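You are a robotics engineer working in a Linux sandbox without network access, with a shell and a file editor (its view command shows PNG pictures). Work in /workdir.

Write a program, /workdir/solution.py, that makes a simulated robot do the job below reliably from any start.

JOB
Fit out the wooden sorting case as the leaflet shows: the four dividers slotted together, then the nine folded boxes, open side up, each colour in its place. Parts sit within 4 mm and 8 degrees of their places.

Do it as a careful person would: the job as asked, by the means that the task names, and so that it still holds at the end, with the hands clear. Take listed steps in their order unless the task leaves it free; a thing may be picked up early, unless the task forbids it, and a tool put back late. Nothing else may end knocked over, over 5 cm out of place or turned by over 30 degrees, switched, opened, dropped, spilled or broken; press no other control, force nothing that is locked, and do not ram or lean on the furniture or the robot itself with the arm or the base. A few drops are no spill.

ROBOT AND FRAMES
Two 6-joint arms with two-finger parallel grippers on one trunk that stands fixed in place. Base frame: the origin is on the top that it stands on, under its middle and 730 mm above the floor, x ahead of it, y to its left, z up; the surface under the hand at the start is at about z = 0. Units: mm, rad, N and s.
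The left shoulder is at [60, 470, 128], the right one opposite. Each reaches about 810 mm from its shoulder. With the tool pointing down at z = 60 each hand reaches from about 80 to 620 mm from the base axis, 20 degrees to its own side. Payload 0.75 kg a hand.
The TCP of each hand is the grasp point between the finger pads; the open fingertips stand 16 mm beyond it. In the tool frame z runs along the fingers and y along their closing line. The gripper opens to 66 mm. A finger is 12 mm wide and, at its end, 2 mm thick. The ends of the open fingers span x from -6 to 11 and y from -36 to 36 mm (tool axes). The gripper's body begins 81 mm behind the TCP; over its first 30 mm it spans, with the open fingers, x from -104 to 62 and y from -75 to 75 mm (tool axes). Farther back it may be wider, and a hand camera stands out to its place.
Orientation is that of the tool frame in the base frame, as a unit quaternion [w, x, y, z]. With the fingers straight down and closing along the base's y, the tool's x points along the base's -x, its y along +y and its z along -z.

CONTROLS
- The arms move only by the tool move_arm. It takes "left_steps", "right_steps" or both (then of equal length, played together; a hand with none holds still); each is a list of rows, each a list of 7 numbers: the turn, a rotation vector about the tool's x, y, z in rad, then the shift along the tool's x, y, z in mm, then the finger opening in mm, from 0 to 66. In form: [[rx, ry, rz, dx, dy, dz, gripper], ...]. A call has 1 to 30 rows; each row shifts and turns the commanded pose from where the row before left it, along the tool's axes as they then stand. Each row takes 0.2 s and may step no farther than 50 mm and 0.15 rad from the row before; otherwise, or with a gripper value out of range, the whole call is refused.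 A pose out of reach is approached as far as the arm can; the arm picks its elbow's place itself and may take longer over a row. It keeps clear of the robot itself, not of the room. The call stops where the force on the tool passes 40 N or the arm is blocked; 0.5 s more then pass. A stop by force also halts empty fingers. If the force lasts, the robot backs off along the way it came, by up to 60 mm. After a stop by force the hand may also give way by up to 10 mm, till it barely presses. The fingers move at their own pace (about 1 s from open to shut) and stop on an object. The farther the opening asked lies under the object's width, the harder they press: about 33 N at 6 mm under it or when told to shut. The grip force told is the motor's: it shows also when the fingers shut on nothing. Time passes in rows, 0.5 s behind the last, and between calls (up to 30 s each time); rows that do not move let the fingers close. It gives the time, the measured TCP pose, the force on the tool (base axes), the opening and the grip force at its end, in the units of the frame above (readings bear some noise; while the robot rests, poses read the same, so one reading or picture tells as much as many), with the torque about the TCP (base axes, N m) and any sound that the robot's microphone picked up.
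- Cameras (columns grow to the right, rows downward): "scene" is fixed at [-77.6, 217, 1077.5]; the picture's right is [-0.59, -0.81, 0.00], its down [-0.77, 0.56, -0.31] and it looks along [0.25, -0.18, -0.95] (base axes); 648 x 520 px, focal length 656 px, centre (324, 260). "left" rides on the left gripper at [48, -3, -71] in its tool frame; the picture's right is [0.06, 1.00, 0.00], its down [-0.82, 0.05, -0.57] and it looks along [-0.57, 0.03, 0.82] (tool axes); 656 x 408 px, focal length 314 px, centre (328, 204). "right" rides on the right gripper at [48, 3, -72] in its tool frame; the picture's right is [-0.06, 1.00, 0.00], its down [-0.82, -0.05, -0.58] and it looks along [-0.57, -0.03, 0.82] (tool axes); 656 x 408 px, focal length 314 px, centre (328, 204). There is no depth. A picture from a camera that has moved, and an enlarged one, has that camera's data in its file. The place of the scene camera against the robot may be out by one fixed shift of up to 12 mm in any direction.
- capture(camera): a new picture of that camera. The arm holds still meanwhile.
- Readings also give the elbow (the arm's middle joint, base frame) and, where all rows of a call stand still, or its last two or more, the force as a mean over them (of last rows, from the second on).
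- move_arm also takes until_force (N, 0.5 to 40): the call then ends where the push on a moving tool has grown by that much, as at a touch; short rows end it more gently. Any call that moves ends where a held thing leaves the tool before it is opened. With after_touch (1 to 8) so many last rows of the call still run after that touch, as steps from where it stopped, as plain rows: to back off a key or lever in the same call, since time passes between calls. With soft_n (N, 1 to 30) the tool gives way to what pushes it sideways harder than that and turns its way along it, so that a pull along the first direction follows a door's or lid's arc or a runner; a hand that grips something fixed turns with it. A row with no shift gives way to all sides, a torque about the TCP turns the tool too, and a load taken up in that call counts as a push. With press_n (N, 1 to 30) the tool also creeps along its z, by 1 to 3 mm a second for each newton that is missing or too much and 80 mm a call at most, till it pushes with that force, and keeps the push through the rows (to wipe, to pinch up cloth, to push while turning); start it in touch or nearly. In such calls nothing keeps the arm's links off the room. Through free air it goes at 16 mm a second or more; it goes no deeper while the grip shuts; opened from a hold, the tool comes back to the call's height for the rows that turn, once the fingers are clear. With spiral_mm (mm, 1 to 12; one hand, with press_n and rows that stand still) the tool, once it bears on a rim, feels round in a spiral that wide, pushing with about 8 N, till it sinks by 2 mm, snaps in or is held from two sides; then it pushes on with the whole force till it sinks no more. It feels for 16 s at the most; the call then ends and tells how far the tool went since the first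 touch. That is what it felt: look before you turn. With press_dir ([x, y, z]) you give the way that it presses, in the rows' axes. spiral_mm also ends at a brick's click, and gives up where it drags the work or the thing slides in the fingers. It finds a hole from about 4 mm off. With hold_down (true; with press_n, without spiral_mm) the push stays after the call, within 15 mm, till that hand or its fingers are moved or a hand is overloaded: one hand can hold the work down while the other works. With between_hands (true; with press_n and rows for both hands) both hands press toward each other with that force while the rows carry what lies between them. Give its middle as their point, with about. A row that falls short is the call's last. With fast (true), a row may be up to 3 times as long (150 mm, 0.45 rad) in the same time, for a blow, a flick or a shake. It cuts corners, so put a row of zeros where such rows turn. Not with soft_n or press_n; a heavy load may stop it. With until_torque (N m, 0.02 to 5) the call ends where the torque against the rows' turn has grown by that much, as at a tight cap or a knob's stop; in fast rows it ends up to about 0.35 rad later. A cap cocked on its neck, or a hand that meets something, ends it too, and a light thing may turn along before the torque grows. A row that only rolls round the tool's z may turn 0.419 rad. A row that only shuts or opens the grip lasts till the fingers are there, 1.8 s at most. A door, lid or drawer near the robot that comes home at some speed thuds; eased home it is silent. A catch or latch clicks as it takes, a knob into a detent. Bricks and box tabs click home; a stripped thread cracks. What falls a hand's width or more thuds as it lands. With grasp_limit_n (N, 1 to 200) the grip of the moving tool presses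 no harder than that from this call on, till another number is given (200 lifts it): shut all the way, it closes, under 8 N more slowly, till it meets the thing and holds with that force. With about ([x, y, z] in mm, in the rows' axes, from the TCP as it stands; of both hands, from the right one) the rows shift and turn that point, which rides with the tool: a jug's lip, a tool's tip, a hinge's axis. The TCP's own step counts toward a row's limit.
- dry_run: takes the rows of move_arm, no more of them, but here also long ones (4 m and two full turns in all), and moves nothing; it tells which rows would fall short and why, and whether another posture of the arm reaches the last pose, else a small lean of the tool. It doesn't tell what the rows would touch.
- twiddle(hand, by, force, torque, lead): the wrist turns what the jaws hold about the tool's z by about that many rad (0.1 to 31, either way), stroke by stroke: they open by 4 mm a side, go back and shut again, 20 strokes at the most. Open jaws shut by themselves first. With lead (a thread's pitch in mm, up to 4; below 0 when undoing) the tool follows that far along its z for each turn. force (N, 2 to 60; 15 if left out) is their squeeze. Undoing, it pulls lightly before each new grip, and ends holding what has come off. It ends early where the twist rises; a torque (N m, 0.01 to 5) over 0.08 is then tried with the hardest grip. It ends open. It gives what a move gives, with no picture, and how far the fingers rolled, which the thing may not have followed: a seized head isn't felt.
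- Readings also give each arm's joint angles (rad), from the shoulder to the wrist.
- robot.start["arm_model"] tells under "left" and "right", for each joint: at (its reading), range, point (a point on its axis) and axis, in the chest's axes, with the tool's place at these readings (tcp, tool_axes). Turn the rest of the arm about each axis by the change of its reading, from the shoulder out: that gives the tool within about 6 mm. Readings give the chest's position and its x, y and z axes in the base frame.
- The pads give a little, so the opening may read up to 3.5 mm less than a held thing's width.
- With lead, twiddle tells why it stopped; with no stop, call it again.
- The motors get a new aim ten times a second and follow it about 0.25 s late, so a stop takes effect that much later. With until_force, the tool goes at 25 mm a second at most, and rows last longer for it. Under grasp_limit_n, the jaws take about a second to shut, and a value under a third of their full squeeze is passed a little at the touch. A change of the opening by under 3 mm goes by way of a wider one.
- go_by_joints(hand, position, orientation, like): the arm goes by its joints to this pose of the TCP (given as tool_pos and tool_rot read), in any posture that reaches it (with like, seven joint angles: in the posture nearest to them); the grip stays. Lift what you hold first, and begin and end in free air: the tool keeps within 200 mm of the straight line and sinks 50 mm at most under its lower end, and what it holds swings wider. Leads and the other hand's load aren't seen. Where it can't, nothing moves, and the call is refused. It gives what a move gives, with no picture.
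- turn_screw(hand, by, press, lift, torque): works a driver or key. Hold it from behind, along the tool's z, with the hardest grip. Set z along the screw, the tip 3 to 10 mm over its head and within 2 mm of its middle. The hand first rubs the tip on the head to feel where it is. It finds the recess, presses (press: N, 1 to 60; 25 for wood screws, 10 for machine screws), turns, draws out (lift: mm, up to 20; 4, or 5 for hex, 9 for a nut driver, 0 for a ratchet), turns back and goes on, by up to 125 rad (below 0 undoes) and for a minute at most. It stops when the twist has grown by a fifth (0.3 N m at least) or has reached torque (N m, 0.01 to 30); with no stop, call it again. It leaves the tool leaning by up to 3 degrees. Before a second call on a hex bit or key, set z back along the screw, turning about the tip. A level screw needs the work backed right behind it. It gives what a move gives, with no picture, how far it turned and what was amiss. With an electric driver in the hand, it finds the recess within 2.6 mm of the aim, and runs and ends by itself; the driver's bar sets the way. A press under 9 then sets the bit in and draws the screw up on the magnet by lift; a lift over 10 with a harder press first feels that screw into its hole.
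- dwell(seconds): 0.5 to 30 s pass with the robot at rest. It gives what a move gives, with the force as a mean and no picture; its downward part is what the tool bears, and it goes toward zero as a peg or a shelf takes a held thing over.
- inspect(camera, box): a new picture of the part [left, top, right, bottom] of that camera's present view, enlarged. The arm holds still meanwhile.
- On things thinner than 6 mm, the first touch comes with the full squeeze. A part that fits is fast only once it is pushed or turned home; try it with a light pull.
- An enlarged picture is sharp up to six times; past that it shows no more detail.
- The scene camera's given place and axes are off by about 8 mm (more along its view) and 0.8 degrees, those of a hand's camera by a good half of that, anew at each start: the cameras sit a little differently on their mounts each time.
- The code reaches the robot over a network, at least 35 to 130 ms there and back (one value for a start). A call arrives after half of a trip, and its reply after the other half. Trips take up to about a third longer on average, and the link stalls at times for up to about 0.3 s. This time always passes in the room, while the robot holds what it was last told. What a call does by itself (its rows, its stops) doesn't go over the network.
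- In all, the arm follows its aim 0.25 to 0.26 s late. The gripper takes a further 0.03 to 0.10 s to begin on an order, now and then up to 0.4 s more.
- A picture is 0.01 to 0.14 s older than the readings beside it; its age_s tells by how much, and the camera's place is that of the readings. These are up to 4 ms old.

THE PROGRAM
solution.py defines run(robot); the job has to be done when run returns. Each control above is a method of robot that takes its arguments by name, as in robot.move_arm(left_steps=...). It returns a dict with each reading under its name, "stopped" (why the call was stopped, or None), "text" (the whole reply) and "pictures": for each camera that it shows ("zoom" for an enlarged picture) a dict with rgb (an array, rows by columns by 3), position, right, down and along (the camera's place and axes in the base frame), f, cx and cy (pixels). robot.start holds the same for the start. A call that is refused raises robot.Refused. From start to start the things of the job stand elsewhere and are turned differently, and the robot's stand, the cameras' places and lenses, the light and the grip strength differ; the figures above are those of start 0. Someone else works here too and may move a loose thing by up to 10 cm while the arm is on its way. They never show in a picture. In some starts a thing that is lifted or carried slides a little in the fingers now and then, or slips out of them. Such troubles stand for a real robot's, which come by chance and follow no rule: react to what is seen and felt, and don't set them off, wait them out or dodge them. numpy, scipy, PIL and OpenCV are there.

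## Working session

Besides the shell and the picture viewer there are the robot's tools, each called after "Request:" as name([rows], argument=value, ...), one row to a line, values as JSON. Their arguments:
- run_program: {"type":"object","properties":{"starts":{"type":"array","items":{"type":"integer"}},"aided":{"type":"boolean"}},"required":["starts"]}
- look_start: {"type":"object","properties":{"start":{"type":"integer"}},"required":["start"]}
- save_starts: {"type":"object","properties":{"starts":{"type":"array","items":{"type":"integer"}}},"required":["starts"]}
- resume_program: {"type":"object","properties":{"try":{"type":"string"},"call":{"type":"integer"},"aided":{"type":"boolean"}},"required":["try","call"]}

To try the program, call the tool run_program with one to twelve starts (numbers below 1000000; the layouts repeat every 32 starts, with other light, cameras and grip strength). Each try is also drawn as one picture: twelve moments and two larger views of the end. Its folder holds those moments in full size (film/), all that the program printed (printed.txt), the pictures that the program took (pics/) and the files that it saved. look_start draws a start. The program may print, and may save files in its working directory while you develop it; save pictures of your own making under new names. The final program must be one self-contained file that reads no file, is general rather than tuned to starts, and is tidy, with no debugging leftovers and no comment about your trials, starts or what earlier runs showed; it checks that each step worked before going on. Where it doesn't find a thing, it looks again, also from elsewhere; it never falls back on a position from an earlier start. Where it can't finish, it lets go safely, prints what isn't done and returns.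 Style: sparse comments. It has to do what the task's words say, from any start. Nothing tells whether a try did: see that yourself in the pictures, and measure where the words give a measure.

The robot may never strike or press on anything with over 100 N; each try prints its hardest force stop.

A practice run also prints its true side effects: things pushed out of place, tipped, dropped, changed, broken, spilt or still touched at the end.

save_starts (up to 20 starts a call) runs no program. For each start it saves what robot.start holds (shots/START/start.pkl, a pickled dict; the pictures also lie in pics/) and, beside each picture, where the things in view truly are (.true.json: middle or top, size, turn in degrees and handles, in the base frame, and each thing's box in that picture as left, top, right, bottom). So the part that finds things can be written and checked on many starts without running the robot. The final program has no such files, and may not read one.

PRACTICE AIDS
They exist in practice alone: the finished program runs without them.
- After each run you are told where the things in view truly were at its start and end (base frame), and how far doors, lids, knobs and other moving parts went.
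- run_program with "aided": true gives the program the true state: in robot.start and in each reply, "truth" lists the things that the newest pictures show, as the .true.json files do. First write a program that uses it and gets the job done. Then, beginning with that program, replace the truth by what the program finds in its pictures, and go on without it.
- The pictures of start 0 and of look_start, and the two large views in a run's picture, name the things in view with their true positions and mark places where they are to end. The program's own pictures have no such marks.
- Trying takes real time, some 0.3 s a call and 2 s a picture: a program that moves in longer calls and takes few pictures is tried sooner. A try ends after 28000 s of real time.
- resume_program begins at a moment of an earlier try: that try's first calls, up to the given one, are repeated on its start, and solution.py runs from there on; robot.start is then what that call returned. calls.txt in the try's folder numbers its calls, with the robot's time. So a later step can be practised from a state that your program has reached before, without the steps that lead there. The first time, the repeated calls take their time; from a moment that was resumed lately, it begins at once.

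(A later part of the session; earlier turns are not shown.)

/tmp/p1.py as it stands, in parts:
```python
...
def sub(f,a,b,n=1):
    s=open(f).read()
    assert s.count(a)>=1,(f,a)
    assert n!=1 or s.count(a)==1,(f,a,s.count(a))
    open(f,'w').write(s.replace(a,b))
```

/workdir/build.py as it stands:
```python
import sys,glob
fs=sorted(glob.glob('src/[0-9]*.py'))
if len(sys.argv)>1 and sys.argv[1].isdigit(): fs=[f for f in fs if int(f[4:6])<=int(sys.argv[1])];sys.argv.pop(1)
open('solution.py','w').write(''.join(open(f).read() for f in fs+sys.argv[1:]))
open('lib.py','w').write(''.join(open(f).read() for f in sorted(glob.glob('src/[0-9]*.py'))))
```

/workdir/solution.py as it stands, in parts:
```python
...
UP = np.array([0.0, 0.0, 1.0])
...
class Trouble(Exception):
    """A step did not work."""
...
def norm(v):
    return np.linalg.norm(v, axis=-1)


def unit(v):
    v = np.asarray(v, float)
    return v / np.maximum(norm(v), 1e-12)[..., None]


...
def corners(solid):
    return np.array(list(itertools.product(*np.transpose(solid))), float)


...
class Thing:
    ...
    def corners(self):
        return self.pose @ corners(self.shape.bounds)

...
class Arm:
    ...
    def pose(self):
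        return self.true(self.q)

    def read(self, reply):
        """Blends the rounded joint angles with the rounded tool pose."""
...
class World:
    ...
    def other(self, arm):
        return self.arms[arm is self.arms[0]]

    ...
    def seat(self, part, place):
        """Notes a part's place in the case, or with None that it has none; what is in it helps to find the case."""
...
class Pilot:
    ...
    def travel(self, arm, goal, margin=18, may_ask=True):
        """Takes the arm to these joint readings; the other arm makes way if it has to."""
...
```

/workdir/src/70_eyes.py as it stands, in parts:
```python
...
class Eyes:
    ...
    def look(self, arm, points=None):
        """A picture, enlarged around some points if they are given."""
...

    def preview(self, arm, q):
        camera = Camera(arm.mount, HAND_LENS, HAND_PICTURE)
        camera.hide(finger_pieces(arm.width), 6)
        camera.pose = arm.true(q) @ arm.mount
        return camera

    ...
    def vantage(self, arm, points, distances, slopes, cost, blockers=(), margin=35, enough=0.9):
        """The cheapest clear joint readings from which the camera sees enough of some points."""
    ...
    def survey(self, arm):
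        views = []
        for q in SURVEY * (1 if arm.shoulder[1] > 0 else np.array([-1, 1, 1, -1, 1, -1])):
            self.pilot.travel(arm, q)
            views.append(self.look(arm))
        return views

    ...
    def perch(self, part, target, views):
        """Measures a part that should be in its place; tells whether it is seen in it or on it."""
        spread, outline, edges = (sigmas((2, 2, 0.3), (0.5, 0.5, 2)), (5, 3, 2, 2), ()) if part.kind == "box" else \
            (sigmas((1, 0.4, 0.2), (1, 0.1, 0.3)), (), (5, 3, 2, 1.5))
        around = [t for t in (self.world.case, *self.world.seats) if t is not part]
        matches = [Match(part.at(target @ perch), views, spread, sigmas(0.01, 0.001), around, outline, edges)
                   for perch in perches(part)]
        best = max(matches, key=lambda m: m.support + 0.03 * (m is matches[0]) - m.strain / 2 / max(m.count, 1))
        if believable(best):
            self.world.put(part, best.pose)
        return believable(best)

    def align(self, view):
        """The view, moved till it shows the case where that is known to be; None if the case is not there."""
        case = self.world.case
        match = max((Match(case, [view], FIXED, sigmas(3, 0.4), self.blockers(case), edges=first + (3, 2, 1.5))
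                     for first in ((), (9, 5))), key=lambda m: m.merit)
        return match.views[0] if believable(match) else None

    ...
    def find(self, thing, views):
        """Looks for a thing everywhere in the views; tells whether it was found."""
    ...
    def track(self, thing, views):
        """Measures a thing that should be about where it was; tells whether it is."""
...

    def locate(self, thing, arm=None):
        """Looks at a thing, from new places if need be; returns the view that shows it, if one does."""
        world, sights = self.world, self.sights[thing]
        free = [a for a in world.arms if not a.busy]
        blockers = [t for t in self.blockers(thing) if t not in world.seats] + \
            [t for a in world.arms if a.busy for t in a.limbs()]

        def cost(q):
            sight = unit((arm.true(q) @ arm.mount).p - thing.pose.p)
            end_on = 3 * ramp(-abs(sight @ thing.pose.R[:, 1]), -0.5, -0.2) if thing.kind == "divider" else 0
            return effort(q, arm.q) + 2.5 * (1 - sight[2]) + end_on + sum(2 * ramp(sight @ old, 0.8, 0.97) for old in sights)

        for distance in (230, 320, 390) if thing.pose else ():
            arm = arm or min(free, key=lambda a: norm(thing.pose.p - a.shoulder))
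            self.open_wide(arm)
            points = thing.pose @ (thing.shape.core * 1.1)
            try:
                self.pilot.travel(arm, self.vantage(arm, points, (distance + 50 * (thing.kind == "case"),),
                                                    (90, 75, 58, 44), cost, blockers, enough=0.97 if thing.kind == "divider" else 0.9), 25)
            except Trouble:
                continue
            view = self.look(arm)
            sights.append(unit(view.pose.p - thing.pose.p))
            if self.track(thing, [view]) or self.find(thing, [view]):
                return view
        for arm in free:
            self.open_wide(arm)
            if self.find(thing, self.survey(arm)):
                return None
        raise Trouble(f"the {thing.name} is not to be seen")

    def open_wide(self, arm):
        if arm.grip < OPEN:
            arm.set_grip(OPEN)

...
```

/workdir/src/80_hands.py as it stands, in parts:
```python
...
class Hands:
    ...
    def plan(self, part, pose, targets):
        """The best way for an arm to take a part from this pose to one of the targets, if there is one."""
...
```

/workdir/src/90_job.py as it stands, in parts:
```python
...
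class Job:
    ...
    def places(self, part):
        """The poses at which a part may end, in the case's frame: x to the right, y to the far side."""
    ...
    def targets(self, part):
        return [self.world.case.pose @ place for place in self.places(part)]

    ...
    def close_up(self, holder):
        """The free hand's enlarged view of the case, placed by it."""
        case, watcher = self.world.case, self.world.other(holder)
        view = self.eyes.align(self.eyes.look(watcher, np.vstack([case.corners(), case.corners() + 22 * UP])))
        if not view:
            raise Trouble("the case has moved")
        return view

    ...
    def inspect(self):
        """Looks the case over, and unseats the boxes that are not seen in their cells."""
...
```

```bash
cd /workdir && cat src/80_hands.py
```

```text
# ---------------------------------------------------------------- picking up and putting down

HOVER = 65.0
SQUEEZE = {"box": 8, "divider": 14}
Grasp = collections.namedtuple("Grasp", "pose span opening cost")
Plan = collections.namedtuple("Plan", "cost arm grasp target")


def cheapest(plans):
    return min(filter(None, plans), key=lambda plan: plan.cost, default=None)


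def tool_at(tip, R):
    return Pose(tip, R) @ Pose(-FINGERTIP)


def lifted(pose, height):
    """The tool drawn back upward in the plane of its pads."""
    across = pose.R[:, 1]
    return pose.shifted(unit(UP - across * across[2]) * height)


def box_grasps(leans):
    return [Grasp(tool_at((0, 0, 4 if abs(lean) < 30 else 0), rot_z(k * np.pi / 2) @ DOWN @ rot_y(lean * DEG)),
                  BOX_WIDE, opening, abs(lean) / 20 + (OPEN - opening) / 6)
            for k in range(4) for lean in leans for opening in (OPEN, 59)]


def edge_grasps(roll=0.0, leans=(0, -18, 18)):
    """Across a divider's thickness, from its upper edge or, rolled by pi, from its lower one."""
    return [Grasp(Pose(R=rot_x(roll)) @ tool_at((along, 0, abs(lean) / 10 - 3.5), rot_z(k * np.pi) @ DOWN @ rot_y(lean * DEG)),
                  STRIP_THICK, 16, abs(lean) / 15 + abs(abs(along) - (52 if roll else 0)) / 18)
            for k in range(2) for lean in leans for along in (0, -13, 13, -52, 52)]


def face_grasps():
    """Across the width of a divider that lies flat, off its middle so that the other hand can take it there."""
    return [Grasp(tool_at((along, -2.5 * side, 0),
                          rot_x(-side * np.pi / 2) @ rot_z(k * np.pi) @ DOWN @ rot_y(lean * DEG)),
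                  STRIP_HIGH, 30, abs(lean) / 8 + abs(abs(along) - 52) / 15)
            for side in (-1, 1) for k in range(2) for lean in (0, -15, 15) for along in (-72, -52, 52, 72)]


def is_upright(pose):
    return pose.R[2, 2] > 0.75


def grasps_for(part, pose):
    if part.kind == "box":
        return box_grasps((0, -12, 12, -24, 24) if is_upright(pose) else (-45, 45, -135, 135))
    return edge_grasps() if is_upright(pose) else face_grasps() + edge_grasps(np.pi)


class Hands:
    def __init__(self, world, pilot, eyes):
        self.world, self.pilot, self.eyes = world, pilot, eyes

    def awkwardness(self, arm, pose, width, part):
        """What it costs to come down to a tool pose; infinite if it cannot be done."""
        if pose.R[2, 2] > -0.55:
            return np.inf
        path = []
        for height in (HOVER, 0, 8, 18, 35):
            q = arm.joints_for(lifted(pose, height))
            if q is None or q[2] < 0.52 or (path and np.abs(q - path[0]).max() > 0.6):
                return np.inf
            path.append(q)
        world, q = self.world, np.array(path)
        room = world.room(arm, path, width, world.obstacles([part]), False).min()
        if room < -4 or arm.body(path[1], width, False)[-BULKY_POINTS:, 2].min() < MAT_TOP + 8:
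            return np.inf
        return 2 * ramp(-room, -9, 1) + 4 * ramp(-room, -1, 4) + 3 * ramp(-q[:, 2].min(), -0.95, -0.52) + \
            ramp(q[:, 2].max(), 2.4, 2.8) + ramp(np.abs(q[:, 5]).max(), 2.5, 2.95)

    def place_cost(self, arm, part, hold, span, target):
        return self.awkwardness(arm, target @ hold.inv(), span + 4, part)

    def plan(self, part, pose, targets):
        """The best way for an arm to take a part from this pose to one of the targets, if there is one."""
        best = Plan(np.inf, None, None, None)
        for grasp, arm in itertools.product(sorted(grasps_for(part, pose), key=lambda g: g.cost), self.world.arms):
            if grasp.cost < best.cost:
                taking = grasp.cost + self.awkwardness(arm, pose @ grasp.pose, grasp.opening, part)
                for target in targets:
                    cost = taking + (0.1 * norm(rotvec(target.R @ pose.R.T)) if target else 0)
                    if target and cost < best.cost:
                        cost += self.place_cost(arm, part, grasp.pose.inv(), grasp.span, target)
                    if cost < best.cost:
                        best = Plan(cost, arm, grasp, target)
        return best if best.arm else None

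    def pick(self, part, planner):
        """Goes over a part, measures it there and takes it; planner(part) gives the plan for where it now lies."""
        world, pilot, eyes = self.world, self.pilot, self.eyes
        views = []
        for _ in range(5):
            plan = planner(part)
            if part.kind == "divider" and not views:
                views = [view for view in [eyes.locate(part, plan.arm)] if view]
                plan = planner(part)
            arm, before = plan.arm, part.pose
            eyes.open_wide(arm)
            pilot.travel(arm, arm.joints_for(lifted(part.pose @ plan.grasp.pose, HOVER)))
            view = eyes.look(arm)
            if not eyes.track(part, [v for v in views if v.arm is arm] + [view]) or not eyes.shows(part, view):
                if not eyes.find(part, [view]):
                    eyes.locate(part, arm)
                views = []
                continue
            eyes.review(view, [part])
            strays = [stray for stray in world.strays if norm(stray.pose.p - part.pose.p) < 220]
            for stray in strays:
                eyes.locate(stray, arm)
            change, pose = part.pose.minus(before), part.pose @ plan.grasp.pose
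            if not strays and norm(change[:3]) < 15 and norm(change[3:]) < 12 * DEG and \
                    self.awkwardness(arm, pose, plan.grasp.opening, part) < np.inf:
                arm.grip = plan.grasp.opening
                pilot.settle(arm, lifted(pose, 24), (1.5, 1.2, 3))
                self.take(arm, part, plan.grasp)
                self.withdraw(arm)
                self.check_grip(arm)
                return
        raise Trouble(f"the {part.name} could not be measured")

    def take(self, arm, part, grasp):
        arm.busy = True
        stopped = self.pilot.slide(arm, part.pose @ grasp.pose)
        if stopped:
            raise Trouble(f"the way to the {part.name} is blocked: {stopped}")
        self.shut(arm, part, grasp.span)

    def shut(self, arm, part, span):
        """The fingers centre the part between them and turn it square to them."""
        hold = arm.pose.inv() @ part.pose
        arm.set_grip(0, grasp_limit_n=SQUEEZE[part.kind])
        arm.held, arm.span = part, span
        arm.hold = Pose(hold.p * (1, 0, 1), squared_to(hold.R, np.array([0, 1, 0])))
        self.world.seat(part, None)
        self.check_grip(arm)

    def grips(self, arm):
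        return arm.span - min(4.5, 0.6 * arm.span) < arm.width < arm.span + 4

    def check_grip(self, arm):
        if not self.grips(arm):
            raise Trouble(f"the {arm.held.name} is not in the fingers")

    def check_hold(self, arm, views):
        """Measures how the part lies in a hand, which it may have slid or swung in; tells whether it could."""
        part = arm.held
        spread = sigmas(5, 4) if part.kind == "box" else sigmas((8, 4, 5), (0.005, 3, 2))
        near = [(Pose(), (), ()), (Pose(), (14, 8, 4), ())] + [(Pose(UP * z), (), (9, 5)) for z in (-4, 0, 4)]
        slid = [(Pose((x, 0, z)), (), (14, 9, 5)) for x in (-12, 0, 12) for z in (-8, -4, 0, 4, 8)]
        swung = [(Pose(FINGERTIP, rot_y(angle * DEG)) @ Pose(-FINGERTIP), (14, 8, 4), (7,))
                 for angle in (-7, 7, -15, 15, -24, 24, -35, 35)]
        matches = []
        for starts in (near, slid + swung):
            matches += [Match(part.at(arm.pose @ slip @ arm.hold), views, spread, sigmas(0.1, 0.01),
                              [self.world.case, *self.world.seats], outline, edges + (3, 2, 1.5, 1.5, 1.5))
                        for slip, outline, edges in starts]
            best = max(filter(believable, matches), key=lambda match: match.merit, default=None)
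            if best and best.support > 0.65:
                break
        if best:
            part.pose, arm.hold = best.pose, arm.pose.inv() @ best.pose
        return bool(best)

    def carry(self, arm, pose):
        """Brings the held part to a pose."""
        q = arm.joints_for(pose @ arm.hold.inv())
        if q is None:
            raise Trouble(f"the {arm.side} arm does not reach")
        self.pilot.travel(arm, q)
        self.check_grip(arm)

    def set_down(self, arm, target):
        self.carry(arm, target.raised(55))
        self.pilot.settle(arm, target.raised(20) @ arm.hold.inv(), (2.5, 2.5, 3))
        self.pilot.slide(arm, target.raised(-0.5) @ arm.hold.inv())
        self.release(arm, 8)

    def release(self, arm, extra):
        """Opens a little, and draws the hand up."""
        arm.held = None
        arm.set_grip(min(arm.width + extra, OPEN))
        self.withdraw(arm)

    def withdraw(self, arm):
        pose = arm.pose
        for height in (HOVER, 40, 20):
            if arm.line(pose, lifted(pose, height), 10):
                self.pilot.slide(arm, lifted(pose, height), 10)
                break
        arm.busy = bool(arm.held)

    def meeting(self, giver, taker):
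        """A pose of the held divider at which the taker can have it by its upper edge, and that grasp."""
        given = (giver.hold.inv() @ FINGERTIP)[0]
        grasps = [g for g in edge_grasps(leans=(0,)) if abs((g.pose @ FINGERTIP)[0] - given) > 45]
        options = []
        for x, y, yaw, roll in itertools.product((240, 310), (-70, 0, 70), np.arange(12) * 30 * DEG,
                                                 np.array([-80, -60, -45, 45, 60, 80]) * DEG):
            pose = level(x, y, 170, yaw) @ Pose(R=rot_x(roll))
            giving = [giver.joints_for(pose @ giver.hold.inv() @ Pose(-UP * back)) for back in (0, HOVER)]
            if any(q is None for q in giving):
                continue
            for grasp in grasps:
                taking = [taker.joints_for(pose @ grasp.pose @ Pose(-UP * back)) for back in (0, HOVER)]
                if all(q is not None for q in taking):
                    joints = np.array(giving + taking)
                    slack = np.minimum(joints - JOINT_RANGE[:, 0], JOINT_RANGE[:, 1] - joints).min()
                    options.append((grasp.cost - 5 * min(slack, 0.45) + 0.3 * np.abs(joints[:, 3]).max(),
                                    pose, grasp, giving[0], taking[0]))
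        for _, pose, grasp, giving, taking in sorted(options, key=lambda option: option[0]):
            if min(self.world.clearance(giver, [giving])[0], self.world.clearance(taker, [taking])[0]) > 30:
                return pose, grasp
        raise Trouble("the hands find no place to meet")

    def hand_over(self, giver):
        """Turns a divider upright by passing it to the other hand."""
        pilot, eyes, taker, part = self.pilot, self.eyes, self.world.other(giver), giver.held
        pose, grasp = self.meeting(giver, taker)
        self.carry(giver, pose)
        eyes.open_wide(taker)
        pilot.travel(taker, taker.joints_for(pose @ grasp.pose @ Pose(-UP * HOVER)))
        if not self.check_hold(giver, [eyes.look(taker)]):
            raise Trouble(f"the {part.name} does not show in the {giver.side} hand")
        taker.grip = 26
        pilot.settle(taker, part.pose @ grasp.pose @ Pose(-UP * 35), (2, 1.5, 3))
        self.take(taker, part, grasp)
        giver.held = None
        giver.set_grip(giver.width + 16)
        pilot.slide(giver, giver.pose @ Pose(-UP * 55), 10)
        giver.busy = False
        pilot.park(giver)
```

```bash
cd /workdir && cat src/90_job.py; cat dbg/log.py; cat ex/perch.py; cat data.py
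```

```text
# ---------------------------------------------------------------- the job

CAGE = 5.5


def offsets(part, target):
    """Where the two ends of a part's bottom are, against where they would be at a target."""
    ends = part.shape.bounds[0] * np.array([(1, 0, 1), (-1, 0, 1)])
    return target.inv() @ part.pose @ ends - ends


class Job:
    def __init__(self, robot):
        self.world = World(robot)
        self.pilot = Pilot(self.world)
        self.eyes = Eyes(self.world, self.pilot)
        self.hands = Hands(self.world, self.pilot, self.eyes)

    def places(self, part):
        """The poses at which a part may end, in the case's frame: x to the right, y to the far side."""
        if part.kind == "box":
            row, column = divmod(self.world.boxes.index(part), 3)
            return [level(2 * GROOVE_AT * (column - 1), 2 * GROOVE_AT * (1 - row), CASE_FLOOR + BOX_HIGH / 2,
                          k * np.pi / 2) for k in range(4)]
        turn = Pose() if part.shape.colour == "dark" else QUARTER
        slots = [turn @ level(0, side * GROOVE_AT, CASE_FLOOR + STRIP_HIGH / 2, k * np.pi)
                 for side in (-1, 1) for k in range(2)]
        taken = [seat for other, seat in self.world.seats.items() if other is not part]
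        return [slot for slot in slots if all(norm(slot.p - seat.p) > 10 for seat in taken)]

    def targets(self, part):
        return [self.world.case.pose @ place for place in self.places(part)]

    def is_home(self, part):
        """Tells whether a part, as last measured, sits in its place, and notes it there if so."""
        world = self.world
        measured = world.case.pose.inv() @ part.pose
        for place in self.places(part):
            off = measured.minus(place)
            if norm(off[:2]) < 5 and abs(off[2]) < 5 and norm(off[3:]) < (8 if part.kind == "box" else 6) * DEG:
                if part.kind == "box":
                    world.seat(part, place.shifted(np.r_[np.clip(off[:2], -2, 2), 0]))
                    return True
                if np.abs(offsets(part, world.case.pose @ place)).max() < 3:
                    world.seat(part, place)
                    return True
        world.seat(part, None)
        return False

    # ------------------------------------------------------------ planning

    def spots(self, part):
        """Poses on free, level ground near both arms, the best first."""
        world, ranked = self.world, []
        half = part.shape.bounds[1]
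        centres = lattice(((100, -240, 0), (500, 240, 0)), 20)
        for yaw in (0,) if part.kind == "box" else np.arange(4) * np.pi / 4:
            footprint = lattice(((-half[0] - 6, -half[1] - 6, 0), (half[0] + 6, half[1] + 6, 0)), 14) @ rot_z(yaw).T
            points = centres[:, None] + footprint
            ground = world.ground(points)
            points = (points + UP * (ground[..., None] + 3)).reshape(-1, 3)
            room = np.min([thing.gaps(points) for thing in world.obstacles([part])], 0).reshape(len(centres), -1).min(1)
            far = np.max([norm((centres - arm.shoulder)[:, :2]) for arm in world.arms], 0)
            free = (room > 4) & (np.ptp(ground, axis=1) == 0) & (np.abs(world.case.pose.inv() @ centres)[:, :2].max(1) > 100)
            ranked += [(far[k] / 40 - min(room[k], 35) / 12, level(*centres[k, :2], ground[k, 0] + half[2], yaw))
                       for k in np.nonzero(free)[0]]
        chosen = []
        for _, spot in sorted(ranked, key=lambda entry: entry[0]):
            if all(norm(spot.p - other.p) > 45 for other in chosen):
                chosen.append(spot)
                yield spot

    def stopovers(self, part):
        """Ways to stand a part on a spot from which it can go into the case, each with the cost of going on."""
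        turns = 4 if part.kind == "box" else 2
        for spot in itertools.islice(self.spots(part), 12):
            onward = self.hands.plan(part, spot, self.targets(part))
            if onward:
                yield [spot @ level(0, 0, 0, 2 * np.pi * k / turns) for k in range(turns)], onward.cost

    def on_its_side(self, part):
        return [spot.raised((BOX_WIDE - BOX_HIGH) / 2) @ Pose(R=rot_z(a) @ rot_x(np.pi / 2) @ rot_z(b))
                for spot in itertools.islice(self.spots(part), 8)
                for a, b in itertools.product(np.arange(4) * np.pi / 2, repeat=2)]

    def route(self, part):
        """How to take a part: straight to its place, or to a stopover if that is easier."""
        plan = functools.partial(self.hands.plan, part, part.pose)
        if part.kind == "divider" and not is_upright(part.pose):
            plans = [plan([None])]
        else:
            plans = [plan(self.targets(part))] if is_upright(part.pose) else [None]
            if not plans[0] or plans[0].cost > 5:
                for poses, onward in self.stopovers(part):
                    first = plan(poses)
                    plans += [first._replace(cost=first.cost + onward + 2)] if first else []
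                    if len(plans) > 3:
                        break
            if not any(plans) and part.kind == "box":
                plans = [plan(self.on_its_side(part))]
        if not any(plans):
            raise Trouble(f"no hand can get at the {part.name}")
        return cheapest(plans)

    def easiest(self, arm, targets):
        """The index of the target that the held part gets to most easily, with the cost."""
        costs = [self.hands.place_cost(arm, arm.held, arm.hold, arm.span, target) +
                 0.1 * norm(rotvec(target.R @ arm.held.pose.R.T)) for target in targets]
        return int(np.argmin(costs)), min(costs)

    # ------------------------------------------------------------ putting parts in

    def deliver(self, arm):
        """Takes the held part one stage nearer to its place."""
        part = arm.held
        if part.kind == "divider" and arm.hold.R[2, 2] > -0.7:
            return self.hands.hand_over(arm)
        best, cost = self.easiest(arm, self.targets(part))
        if cost == np.inf:
            return self.set_aside(arm)
        (self.drop_in if part.kind == "box" else self.slot_in)(arm, self.places(part)[best])

    def set_aside(self, arm):
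        part = arm.held
        choices = itertools.chain((poses for poses, _ in self.stopovers(part)),
                                  (self.on_its_side(part) for _ in range(part.kind == "box")))
        for poses in choices:
            best, cost = self.easiest(arm, poses)
            if cost < 4:
                return self.hands.set_down(arm, poses[best])
        raise Trouble(f"there is no room to put down the {part.name}")

    def case_stays(self, view, arm):
        """Measures the case in a view, else has an arm look for it; tells whether it is about where it was."""
        case, before = self.world.case, self.world.case.pose
        if not self.eyes.track(case, [view]):
            self.eyes.locate(case, arm)
        change = case.pose.minus(before)
        return norm(change[:3]) < 10 and norm(change[3:]) < 4 * DEG

    def drop_in(self, arm, place):
        """Lowers a box into its cell, guided by the hand's own camera."""
        world, pilot, eyes, hands, box = self.world, self.pilot, self.eyes, self.hands, arm.held
        hands.carry(arm, (world.case.pose @ place).raised(55))
        view = eyes.look(arm)
        hands.check_hold(arm, [view])
        if not self.case_stays(view, world.other(arm)):
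            return
        for _ in range(4):
            above = (world.case.pose @ place).raised(BOX_HIGH + 6)
            pilot.settle(arm, above @ arm.hold.inv(), (1, 1, 3), 8)
            hands.check_grip(arm)
            view = eyes.look(arm)
            hands.check_hold(arm, [view])
            eyes.track(world.case, [view])
            if np.abs(offsets(box, world.case.pose @ place)[:, :2]).max() < 2:
                break
        tool = world.case.pose @ place @ arm.hold.inv()
        pilot.slide(arm, tool.raised(2.5))
        if arm.pose.p[2] > tool.p[2] + 9:
            raise Trouble(f"the {box.name} does not go into its cell")
        hands.release(arm, 5)
        eyes.open_wide(arm)
        view = eyes.look(arm)
        eyes.track(world.case, [view])
        if not (eyes.perch(box, world.case.pose @ place, [view]) and self.is_home(box)):
            raise Trouble(f"the {box.name} is not seen to sit in its cell")

    def watch_slot(self, holder, target, earlier=None):
        """Brings the free hand's camera to where it sees both ends of a slot: from the side, or across an earlier view."""
        world, eyes, watcher = self.world, self.eyes, self.world.other(holder)
        ends = np.vstack([target @ lattice(((x - 10, -5, 8), (x + 10, 5, 27)), 10) for x in (-90, 90)])
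        down = (target.raised(19) @ holder.hold.inv()) @ holder.pose.inv()
        blockers = [t.at(down @ t.pose) for t in holder.limbs() + holder.fingers()] + world.fixtures

        def angle(camera):
            _, y, z = target.inv() @ camera.p
            return np.arctan2(z, y)

        def cost(q):
            across = np.sin(angle(watcher.true(q) @ watcher.mount) - (angle(earlier.pose) if earlier else np.pi / 2))
            return 0.3 * effort(q, watcher.q) - (5 if earlier else 2.5) * abs(across)

        eyes.open_wide(watcher)
        self.pilot.travel(watcher, eyes.vantage(watcher, ends, (250, 320), (33, 44, 56), cost, blockers, enough=1), 25)

    def close_up(self, holder):
        """The free hand's enlarged view of the case, placed by it."""
        case, watcher = self.world.case, self.world.other(holder)
        view = self.eyes.align(self.eyes.look(watcher, np.vstack([case.corners(), case.corners() + 22 * UP])))
        if not view:
            raise Trouble("the case has moved")
        return view

    def slot_in(self, arm, place):
        """Lines a divider up over its grooves, as seen from two sides by the other hand, and lets it slide in."""
        world, pilot, hands, strip, watcher = self.world, self.pilot, self.hands, arm.held, self.world.other(arm)

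        def measure(*views):
            hands.check_grip(arm)
            if not hands.check_hold(arm, views):
                raise Trouble(f"the {strip.name} does not show in the {arm.side} hand")

        hands.carry(arm, (world.case.pose @ place).raised(55))
        self.watch_slot(arm, world.case.pose @ place)
        measure(self.eyes.look(watcher, np.vstack([strip.corners() + 10 * UP, strip.corners() - 10 * UP])))
        if not self.case_stays(self.eyes.look(watcher), watcher):
            return
        target = world.case.pose @ place
        if hands.place_cost(arm, strip, arm.hold, arm.span, target) == np.inf:
            return
        pilot.settle(arm, target.raised(27) @ arm.hold.inv(), (2, 2, 3))
        first, then = self.close_up(arm), arm.pose
        self.watch_slot(arm, target, first)
        for tolerance, tries in [((1.5, 1.5, 3), 3)] + 5 * [((0.4, 0.45, 2), 20)]:
            measure(first.moved(arm.pose @ then.inv() @ first.pose), self.close_up(arm))
            if np.all(np.abs(offsets(strip, target.raised(19))) < (0.5, 0.55, 2.3)):
                break
            pilot.settle(arm, target.raised(19) @ arm.hold.inv(), tolerance, tries)
        arm.held = None
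        arm.set_grip(CAGE)
        self.coax(arm, strip, target)

    def coax(self, arm, strip, target):
        """Helps a divider down that hangs in its grooves; if it stays up, takes it again."""
        pilot, hands = self.pilot, self.hands
        for sway in (0, 2, -2, 0, 2.8, -2.8, None):
            if not self.eyes.perch(strip, target, [self.close_up(arm)]):
                raise Trouble(f"the {strip.name} does not show over its grooves")
            heights = offsets(strip, target)[:, 2]
            if self.is_home(strip):
                return hands.release(arm, 5)
            if heights.min() > 13:
                break
            tool = target.raised(heights.mean() + 1) @ arm.hold.inv()
            if sway:
                pilot.slide(arm, tool.shifted(target.R[:, 1] * sway), 1.2)
                continue
            arm.set_grip(11)
            pilot.slide(arm, tool, 4)
            if sway is None:
                break
            arm.set_grip(0)
            low_end = target.R[:, 0] * np.sign(heights[0] - heights[1])
            pilot.slide(arm, tool.shifted(2.2 * low_end if heights.max() > 13 else -UP * heights.mean()), 1.2)
            arm.set_grip(CAGE)
        hands.shut(arm, strip, STRIP_THICK)
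        hands.withdraw(arm)

    # ------------------------------------------------------------ the whole of it

    def recover(self, part):
        """Frees the hands after a step went wrong."""
        world, hands = self.world, self.hands
        for arm in world.arms:
            if arm.held and not hands.grips(arm):
                part.pose, arm.held = Pose(part.pose.p * (1, 1, 0) + UP * 22, part.pose.R), None
        for arm in world.arms:
            if arm.busy and not arm.held:
                hands.release(arm, 8)
            elif arm.held and arm.pose.p[2] < 110:
                hands.withdraw(arm)
        if not any(arm.held for arm in world.arms):
            world.strays.add(part)

    def seek(self, part):
        """Looks for a part: at its place first if it was last near there."""
        world, eyes = self.world, self.eyes
        near = [place for place in self.places(part) if part.pose and norm((world.case.pose @ place).p - part.pose.p) < 30]
        view = near and eyes.locate(world.case)
        if not (view and eyes.perch(part, world.case.pose @ near[0], [view])):
            eyes.locate(part)
        self.is_home(part)

    def fit(self, part):
        """Works on a part till it sits in its place; tells whether it does."""
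        world, failures, in_a_row = self.world, 0, 0
        for _ in range(40):
            holder = next((arm for arm in world.arms if arm.held), None)
            try:
                if holder:
                    (self.set_aside if in_a_row % 3 == 2 else self.deliver)(holder)
                elif not part.pose or part in world.strays:
                    self.seek(part)
                else:
                    self.hands.pick(part, self.route)
                in_a_row = 0
            except Trouble as trouble:
                print(f"Trying again: {trouble}.")
                failures, in_a_row = failures + 1, in_a_row + 1
                self.recover(part)
            if part in world.seats or failures > 11:
                break
        return part in world.seats

    def inspect(self):
        """Looks the case over, and unseats the boxes that are not seen in their cells."""
        world, eyes = self.world, self.eyes
        view = eyes.locate(world.case) or eyes.locate(world.case)
        for box in world.boxes if view else []:
            if not (eyes.perch(box, self.targets(box)[0], [view]) and self.is_home(box)):
                world.seat(box, None)
                world.strays.add(box)

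    def work(self):
        world = self.world
        if not any(self.eyes.get_bearings() for _ in range(3)):
            raise Trouble("the case cannot be measured")
        world.case.pose = min(world.case.pose, world.case.pose @ QUARTER @ QUARTER, key=lambda pose: pose.R[1, 0])
        for _ in range(3):
            for part in world.parts:
                if part not in world.seats and not self.fit(part):
                    raise Trouble(f"the {part.name} could not be put in")
            self.inspect()
            if len(world.seats) == len(world.parts):
                return

    def finish(self):
        """Lets go of whatever is held and takes the hands out of the way."""
        for arm in self.world.arms:
            with contextlib.suppress(Trouble):
                if arm.held:
                    self.set_aside(arm)
            with contextlib.suppress(Trouble):
                if arm.held:
                    self.pilot.slide(arm, arm.pose.raised(MAT_TOP + 2 - arm.held.corners()[:, 2].min()))
            if arm.busy:
                self.hands.release(arm, 10)
        for arm in self.world.arms:
            with contextlib.suppress(Trouble):
                self.pilot.park(arm)


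def run(robot):
    job = Job(robot)
    try:
        job.work()
    except Trouble as trouble:
        print(f"Giving up: {trouble}.")
    job.finish()
    missing = [part.name for part in job.world.parts if part not in job.world.seats]
    print("Not in place: " + ", ".join(missing) + "." if missing else "All parts are in place.")


import pickle, time, traceback, builtins
np.set_printoptions(precision=1, suppress=True, linewidth=200)
DBG = {}


def state(w):
    P = lambda p: p and (p.p, p.R)
    T = [w.case, w.mat, w.leaflet] + w.parts
    return dict(poses=[P(t.pose) for t in T], seats={T.index(k): P(v) for k, v in w.seats.items()}, bumps=[b.pose.p for b in w.bumps],
                arms=[dict(base=P(a.base), offsets=a.offsets, mount=P(a.mount), doubt=a.doubt, gains=a.gains, q=a.q, width=a.width,
                           held=a.held and T.index(a.held), hold=P(a.hold), busy=a.busy, span=getattr(a, "span", 0)) for a in w.arms])


class Logged:
    def __init__(self, robot):
        self._r = robot; self.Refused = robot.Refused; self.start = robot.start; self.log = [("start", {}, self.slim(robot.start))]
        self.time = 0; self.states = {}; self.pics = 0; self.world = None

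    def slim(self, r):
        d = {k: v for k, v in r.items() if k not in ("pictures", "text")}
        d["pictures"] = {k: {a: b for a, b in v.items() if a != "rgb"} for k, v in r.get("pictures", {}).items()}
        return d

    def __getattr__(self, name):
        def call(**kw):
            if self.world and name in ("capture", "inspect"):
                self.states[self.pics] = state(self.world); self.pics += 1
            try:
                r = getattr(self._r, name)(**kw)
            except self.Refused as e:
                self.log.append((name, kw, str(e))); note("REFUSED", e); raise
            self.log.append((name, kw, self.slim(r))); self.time = r.get("time", self.time)
            if r.get("stopped"): note("STOPPED", r["stopped"][:150])
            return r
        return call

    def save(self):
        self.states["end"] = state(self.world)
        pickle.dump(self.log, open("log.pkl", "wb")); pickle.dump(self.states, open("states.pkl", "wb"))
        open("trace.txt", "w").write("\n".join(DBG["lines"]))


def note(*a):
    r = DBG["robot"]
    DBG["lines"].append("%6.1f c%d p%d cpu%d " % (r.time, len(r.log) - 1, r.pics - 1, time.process_time()) + " ".join(str(x).replace("\n", "") for x in a))


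def brief(x):
    if isinstance(x, Thing): return x.name
    if isinstance(x, Arm): return x.side
    if isinstance(x, Pose): return "(%.1f %.1f %.1f y%.1f t%.0f)" % (*x.p, x.yaw / DEG, np.arccos(np.clip(x.R[2, 2], -1, 1)) / DEG)
    if isinstance(x, Plan): return "plan %.1f %s g%.1f open%d %s" % (x.cost, x.arm.side, x.grasp.cost, x.grasp.opening, brief(x.target))
    if isinstance(x, (bool, np.bool_, int, float, np.ndarray)): return str(x)
    return "-" if x is None else "."


def traced(cls, name, before=False, extra=None):
    f = getattr(cls, name)
    def g(self, *a, **k):
        if before: note(">", name, *map(brief, a))
        try:
            r = f(self, *a, **k)
        except Trouble as e:
            note("!", name, e); DBG["robot"].states["t%d" % len(DBG["robot"].log)] = state(DBG["robot"].world); raise
        if not before: note(name, *map(brief, a), "->", brief(r), extra(self, *a) if extra else "")
        return r
    setattr(cls, name, g)


for c, n in ((Hands, "pick"), (Hands, "hand_over"), (Hands, "set_down"), (Job, "slot_in"), (Job, "drop_in"), (Job, "recover"), (Eyes, "locate"), (Job, "inspect"), (Job, "seek"), (Job, "fit")):
    traced(c, n, True)
traced(Eyes, "get_bearings", extra=lambda s: [t.name for t in s.world.parts if not t.pose])
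_bel = believable


def believable(m):
    DBG["last"] = "s%.2f n%d" % (m.support, m.count); return _bel(m)


_lik = Eyes.likeliest


def lik(s, ms):
    b = _lik(s, ms); m = b or max(ms, key=lambda m: m.merit, default=None)
    DBG["last"] = m and "s%.2f n%d" % (m.support, m.count); return b


Eyes.likeliest = lik
traced(Eyes, "track", extra=lambda s, t, v: "%s %s" % (brief(t.pose), DBG["last"]))
traced(Eyes, "find", extra=lambda s, t, v: brief(t.pose))
traced(Job, "watch_slot", extra=lambda s, h, t, *e: t.inv() @ (s.world.other(h).pose @ s.world.other(h).mount).p); traced(Job, "route"); traced(Eyes, "perch", extra=lambda s, t, g, v: (DBG.get("last"), offsets(t, g)))
traced(Job, "is_home", extra=lambda s, t: brief(s.world.case.pose.inv() @ t.pose))
traced(Hands, "shut", extra=lambda s, a, *r: "w%.1f %s" % (a.width, brief(a.hold)))
traced(Hands, "check_hold", extra=lambda s, a, v: "%s in case %s" % (brief(a.hold), brief(s.world.case.pose.inv() @ a.held.pose)))
traced(Pilot, "settle", extra=lambda s, a, p, *r: a.pose @ FINGERTIP - p @ FINGERTIP)
traced(Pilot, "slide", extra=lambda s, a, p, *r: a.pose @ FINGERTIP - p @ FINGERTIP)
_run, _init = run, World.__init__


def init(self, robot):
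    _init(self, robot); robot.world = self


World.__init__ = init


def run(robot):
    robot = Logged(robot); DBG.update(robot=robot, lines=[])
    try:
        _run(robot)
    except Exception:
        print(traceback.format_exc()[-900:])
    print("time", robot.time, "cpu", int(time.process_time()))
    robot.save()
import sys,re; sys.path.insert(0,'.')
from data import *
import lib
M=lib.Match;L=[]
class R(M):
    def __init__(s,*a,**k):
        super().__init__(*a,**k);L.append(s)
lib.Match=R
for d in sys.argv[1:]:
    d='runs/'+d;P=load(d)[1];T=open(d+'/trace.txt').read().split('\n');last=None
    for l in T:
        m=re.search(r' p(\d+) cpu\d+ is_home (\w+) box',l)
        if not m:continue
        i=int(m[1])
        if i!=last:
            j,v=at_pic(d,i,P);w=j.world;e=j.eyes;ok=e.track(w.case,[v]);last=i
        box=next(b for b in w.boxes if b.shape.colour==m[2]);L.clear()
        r=e.perch(box,j.targets(box)[0],[v])
        print(i,ok,m[2],r,r and j.is_home(box),'n%d f%.2f'%(L[0].count,L[0].fill),' '.join('%.2f'%x.support for x in L),(w.case.pose@j.places(box)[0]).inv()@L[0].pose.p)
from lib import *
import pickle,glob,json
from PIL import Image
from plot import show,plot
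np.set_printoptions(precision=2,suppress=True,linewidth=200)
class Stub:
    Refused=Exception
    def __init__(s,start):s.start=start
def load(d):
    """start reply, and per picture: (call, side, picture, last readings, truth)"""
    log=pickle.load(open(d+'/log.pkl','rb'));last=log[0][2];out=[]
    fs=sorted(glob.glob(d+'/pics/*.png'),key=lambda f:int(f.split('/')[-1].split('_')[0]));fs=[f for f in fs if '/000_' not in f]
    for i,(n,kw,r) in enumerate(log):
        if isinstance(r,str):continue
        if 'left_width' in r:last=r
        if n in('capture','inspect'):
            k=kw['camera'] if n=='capture' else 'zoom'
            p=dict(r['pictures'][k]);p['file']=fs[len(out)]
            out.append(dict(call=i,side=kw['camera'],pic=p,last=last,truth=r.get('truth')))
    return log[0][2],out
def rgb(p):
    p['rgb']=np.array(Image.open(p['file']).convert('RGB'));return p['rgb']
def views(d,sel=None):
    st,P=load(d);w=World(Stub(st));V=[]
    for i,p in enumerate(P):
        if sel is not None and not sel(i,p):continue
        for a in w.arms:a.read(p['last'])
        arm=w.arms[p['side']=='right'];rgb(p['pic']);o=w.other(arm)
        v=View(arm,p['pic'],o.limbs()+o.fingers());v.truth=p['truth'];v.index=i;v.call=p['call'];v.raw=p['pic'].pop('rgb');V.append(v)
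    return w,V
def draw(v,things,im=None,blockers=(),scale=1,col=(0,255,0)):
    im=cv2.resize(v.raw,None,fx=scale,fy=scale,interpolation=cv2.INTER_CUBIC) if im is None else im
    for t in things:
        P=t.pose@t.shape.samples(2.)[0];P=P[v.sees(P,[t,*blockers])]
        for u in v.project(P)[0]*scale:im[int(u[1]),int(u[0])]=col
    return im
def truth_case(v):
    for t in v.truth:
        if t['name']=='wooden sorting case':return level(*t['centre'][:2],9,t['yaw']*DEG+np.pi/2*CASE_K)
CASE_K=0
def vs_truth(t,truth):
    c=[x for x in truth if x['name'].split()[0]==t.name.split()[0] and ('divider' in x['name'])==(t.kind=='divider')]
    if not c or not t.pose:return '%s: --'%t.name
    x=min(c,key=lambda x:norm(t.pose.p-x['centre']));tilt=np.arccos(t.pose.R[2,2])/DEG
    return '%s %s yaw%.0f tilt%.0f/%d'%(t.name[:8],(t.pose.p-x['centre']).round().astype(int),wrap(t.pose.yaw/DEG-x['yaw'],90),tilt,x['tilt'])
def restore(d,key,job=None):
    """a Job with the world as it was just before picture `key` (or at 'end' / 't<call>')"""
    S=pickle.load(open(d+'/states.pkl','rb'))[key];log=pickle.load(open(d+'/log.pkl','rb'))
    j=Job(Stub(log[0][2]));w=j.world;T=[w.case,w.mat,w.leaflet]+w.parts;P=lambda p:p and Pose(*p)
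    for t,p in zip(T,S['poses']):t.pose=P(p)
    for k,v in S['seats'].items():w.seat(T[k],P(v))
    w.bumps=[block(((-10,-10,0),(10,10,6)),Pose(p)) for p in S['bumps']]
    for a,s in zip(w.arms,S['arms']):
        a.base,a.mount,a.hold=P(s['base']),P(s['mount']),P(s['hold']);a.held=s['held'] and T[s['held']]
        for k in('offsets','doubt','gains','q','width','busy','span'):setattr(a,k,s[k])
    return j
def at_pic(d,i,P=None):
    j=restore(d,i);w=j.world;p=(P or load(d)[1])[i];rgb(p['pic']);arm=w.arms[p['side']=='right'];o=w.other(arm)
    v=View(arm,p['pic'],o.limbs()+o.fingers());v.raw=p['pic']['rgb'];return j,v
```

```bash
cd /workdir && cat /tmp/p1.py; cat > /tmp/e1.py <<'EOF'
exec(open('/tmp/p1.py').read())
sub('src/90_job.py','''        """Looks for a part: at its place first if it was last near there."""
        world, eyes = self.world, self.eyes
        near = [place for place in self.places(part) if part.pose and norm((world.case.pose @ place).p - part.pose.p) < 30]
        view = near and eyes.locate(world.case)
        if not (view and eyes.perch(part, world.case.pose @ near[0], [view])):
            eyes.locate(part)
        self.is_home(part)
''','''        """Looks for a part: at its place first if it was last near there."""
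        if part.pose and norm(self.nearest_target(part).p - part.pose.p) < 30:
            self.look_over([part])
        if part in self.world.strays or not part.pose:
            self.eyes.locate(part)
            self.is_home(part)
''')
sub('src/90_job.py','''    def inspect(self):
        """Looks the case over, and unseats the boxes that are not seen in their cells."""
        world, eyes = self.world, self.eyes
        view = eyes.locate(world.case) or eyes.locate(world.case)
        for box in world.boxes if view else []:
            if not (eyes.perch(box, self.targets(box)[0], [view]) and self.is_home(box)):
                world.seat(box, None)
                world.strays.add(box)

''','')
sub('src/90_job.py','''    def seek(self, part):''','''    def look_over(self, parts):
        """Checks, from up to three sides, that parts sit in the case; those not even seen on it become strays."""
        world, eyes, pictures = self.world, self.eyes, []
        while parts and len(pictures) < 3:
            world.strays.update(parts)
            pictures.append(eyes.close_up(eyes.locate(world.case, slopes=(58, 44)).arm))
            views = [view for view in map(eyes.align, pictures) if view]
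            parts = [part for part in parts
                     if not (views and eyes.perch(part, self.nearest_target(part), views) and self.is_home(part))]
        for part in parts:
            world.seat(part, None)

    def seek(self, part):''')
sub('src/90_job.py','self.inspect()','self.look_over(world.boxes)')
sub('src/90_job.py','''    def is_home(self, part):''','''    def nearest_target(self, part):
        return min(self.targets(part), key=lambda target: norm(target.p - part.pose.p))

    def is_home(self, part):''')
sub('src/90_job.py','''    def close_up(self, holder):
        """The free hand's enlarged view of the case, placed by it."""
        case, watcher = self.world.case, self.world.other(holder)
        view = self.eyes.align(self.eyes.look(watcher, np.vstack([case.corners(), case.corners() + 22 * UP])))
''','''    def watch(self, holder):
        """The free hand's enlarged view of the case, placed by it."""
        view = self.eyes.align(self.eyes.close_up(self.world.other(holder)))
''')
s=open('src/90_job.py').read().replace('self.close_up(arm)','self.watch(arm)');open('src/90_job.py','w').write(s)
sub('src/70_eyes.py','''    def preview(self, arm, q):''','''    def close_up(self, arm):
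        ends = self.world.case.corners()
        return self.look(arm, np.vstack([ends, ends + 22 * UP]))

    def preview(self, arm, q):''')
sub('src/70_eyes.py','''    def locate(self, thing, arm=None):
        """Looks at a thing, from new places if need be; returns the view that shows it, if one does."""
        world, sights = self.world, self.sights[thing]
        free = [a for a in world.arms if not a.busy]
''','''    def locate(self, thing, arm=None, slopes=(90, 75, 58, 44)):
        """Looks at a thing, from new places and all over the table if need be; returns a view that shows it."""
        free = [a for a in self.world.arms if not a.busy]
        view = self.aim_at(thing, arm or min(free, key=lambda a: norm(thing.pose.p - a.shoulder)), slopes) \\
            if thing.pose else None
        for scout in [] if view else free:
            self.open_wide(scout)
            views = self.survey(scout)
            if self.find(thing, views):
                return self.aim_at(thing, scout, slopes) or views[-1]
        if not view:
            raise Trouble(f"the {thing.name} is not to be seen")
        return view

    def aim_at(self, thing, arm, slopes):
        """Looks where a thing should be, from ever farther and from new sides; returns the view that shows it."""
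        world, sights = self.world, self.sights[thing]
''')
sub('src/70_eyes.py','''        for distance in (230, 320, 390) if thing.pose else ():
            arm = arm or min(free, key=lambda a: norm(thing.pose.p - a.shoulder))
            self.open_wide(arm)
            points = thing.pose @ (thing.shape.core * 1.1)
            try:
                self.pilot.travel(arm, self.vantage(arm, points, (distance + 50 * (thing.kind == "case"),),
                                                    (90, 75, 58, 44), cost, blockers, enough=0.97 if thing.kind == "divider" else 0.9), 25)
            except Trouble:
                continue
            view = self.look(arm)
            sights.append(unit(view.pose.p - thing.pose.p))
            if self.track(thing, [view]) or self.find(thing, [view]):
                return view
        for arm in free:
            self.open_wide(arm)
            if self.find(thing, self.survey(arm)):
                return None
        raise Trouble(f"the {thing.name} is not to be seen")
''','''        self.open_wide(arm)
        points, enough = thing.pose @ (thing.shape.core * 1.1), 0.97 if thing.kind == "divider" else 0.9
        for distance in np.array([230, 320, 390]) + 50 * (thing.kind == "case"):
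            with contextlib.suppress(Trouble):
                self.pilot.travel(arm, self.vantage(arm, points, [distance], slopes, cost, blockers, enough=enough), 25)
                view = self.look(arm)
                sights.append(unit(view.pose.p - thing.pose.p))
                if self.track(thing, [view]) or self.find(thing, [view]):
                    return view
        return None
''')
sub('src/70_eyes.py','m.support + 0.03 * (m is matches[0])','m.support + 0.045 * (m is matches[0])')
sub('src/80_hands.py','views = [view for view in [eyes.locate(part, plan.arm)] if view]','views = [eyes.locate(part, plan.arm)]')
sub('dbg/log.py','(Job, "inspect")','(Job, "look_over")')
EOF
python /tmp/e1.py && python build.py dbg/log.py && python -m pyflakes solution.py 2>&1 | head; python -c "import solution"
```

```text
import re
def sub(f,a,b,n=1):
    s=open(f).read()
    assert s.count(a)>=1,(f,a)
    assert n!=1 or s.count(a)==1,(f,a,s.count(a))
    open(f,'w').write(s.replace(a,b))
python3.13: No module named pyflakes
```

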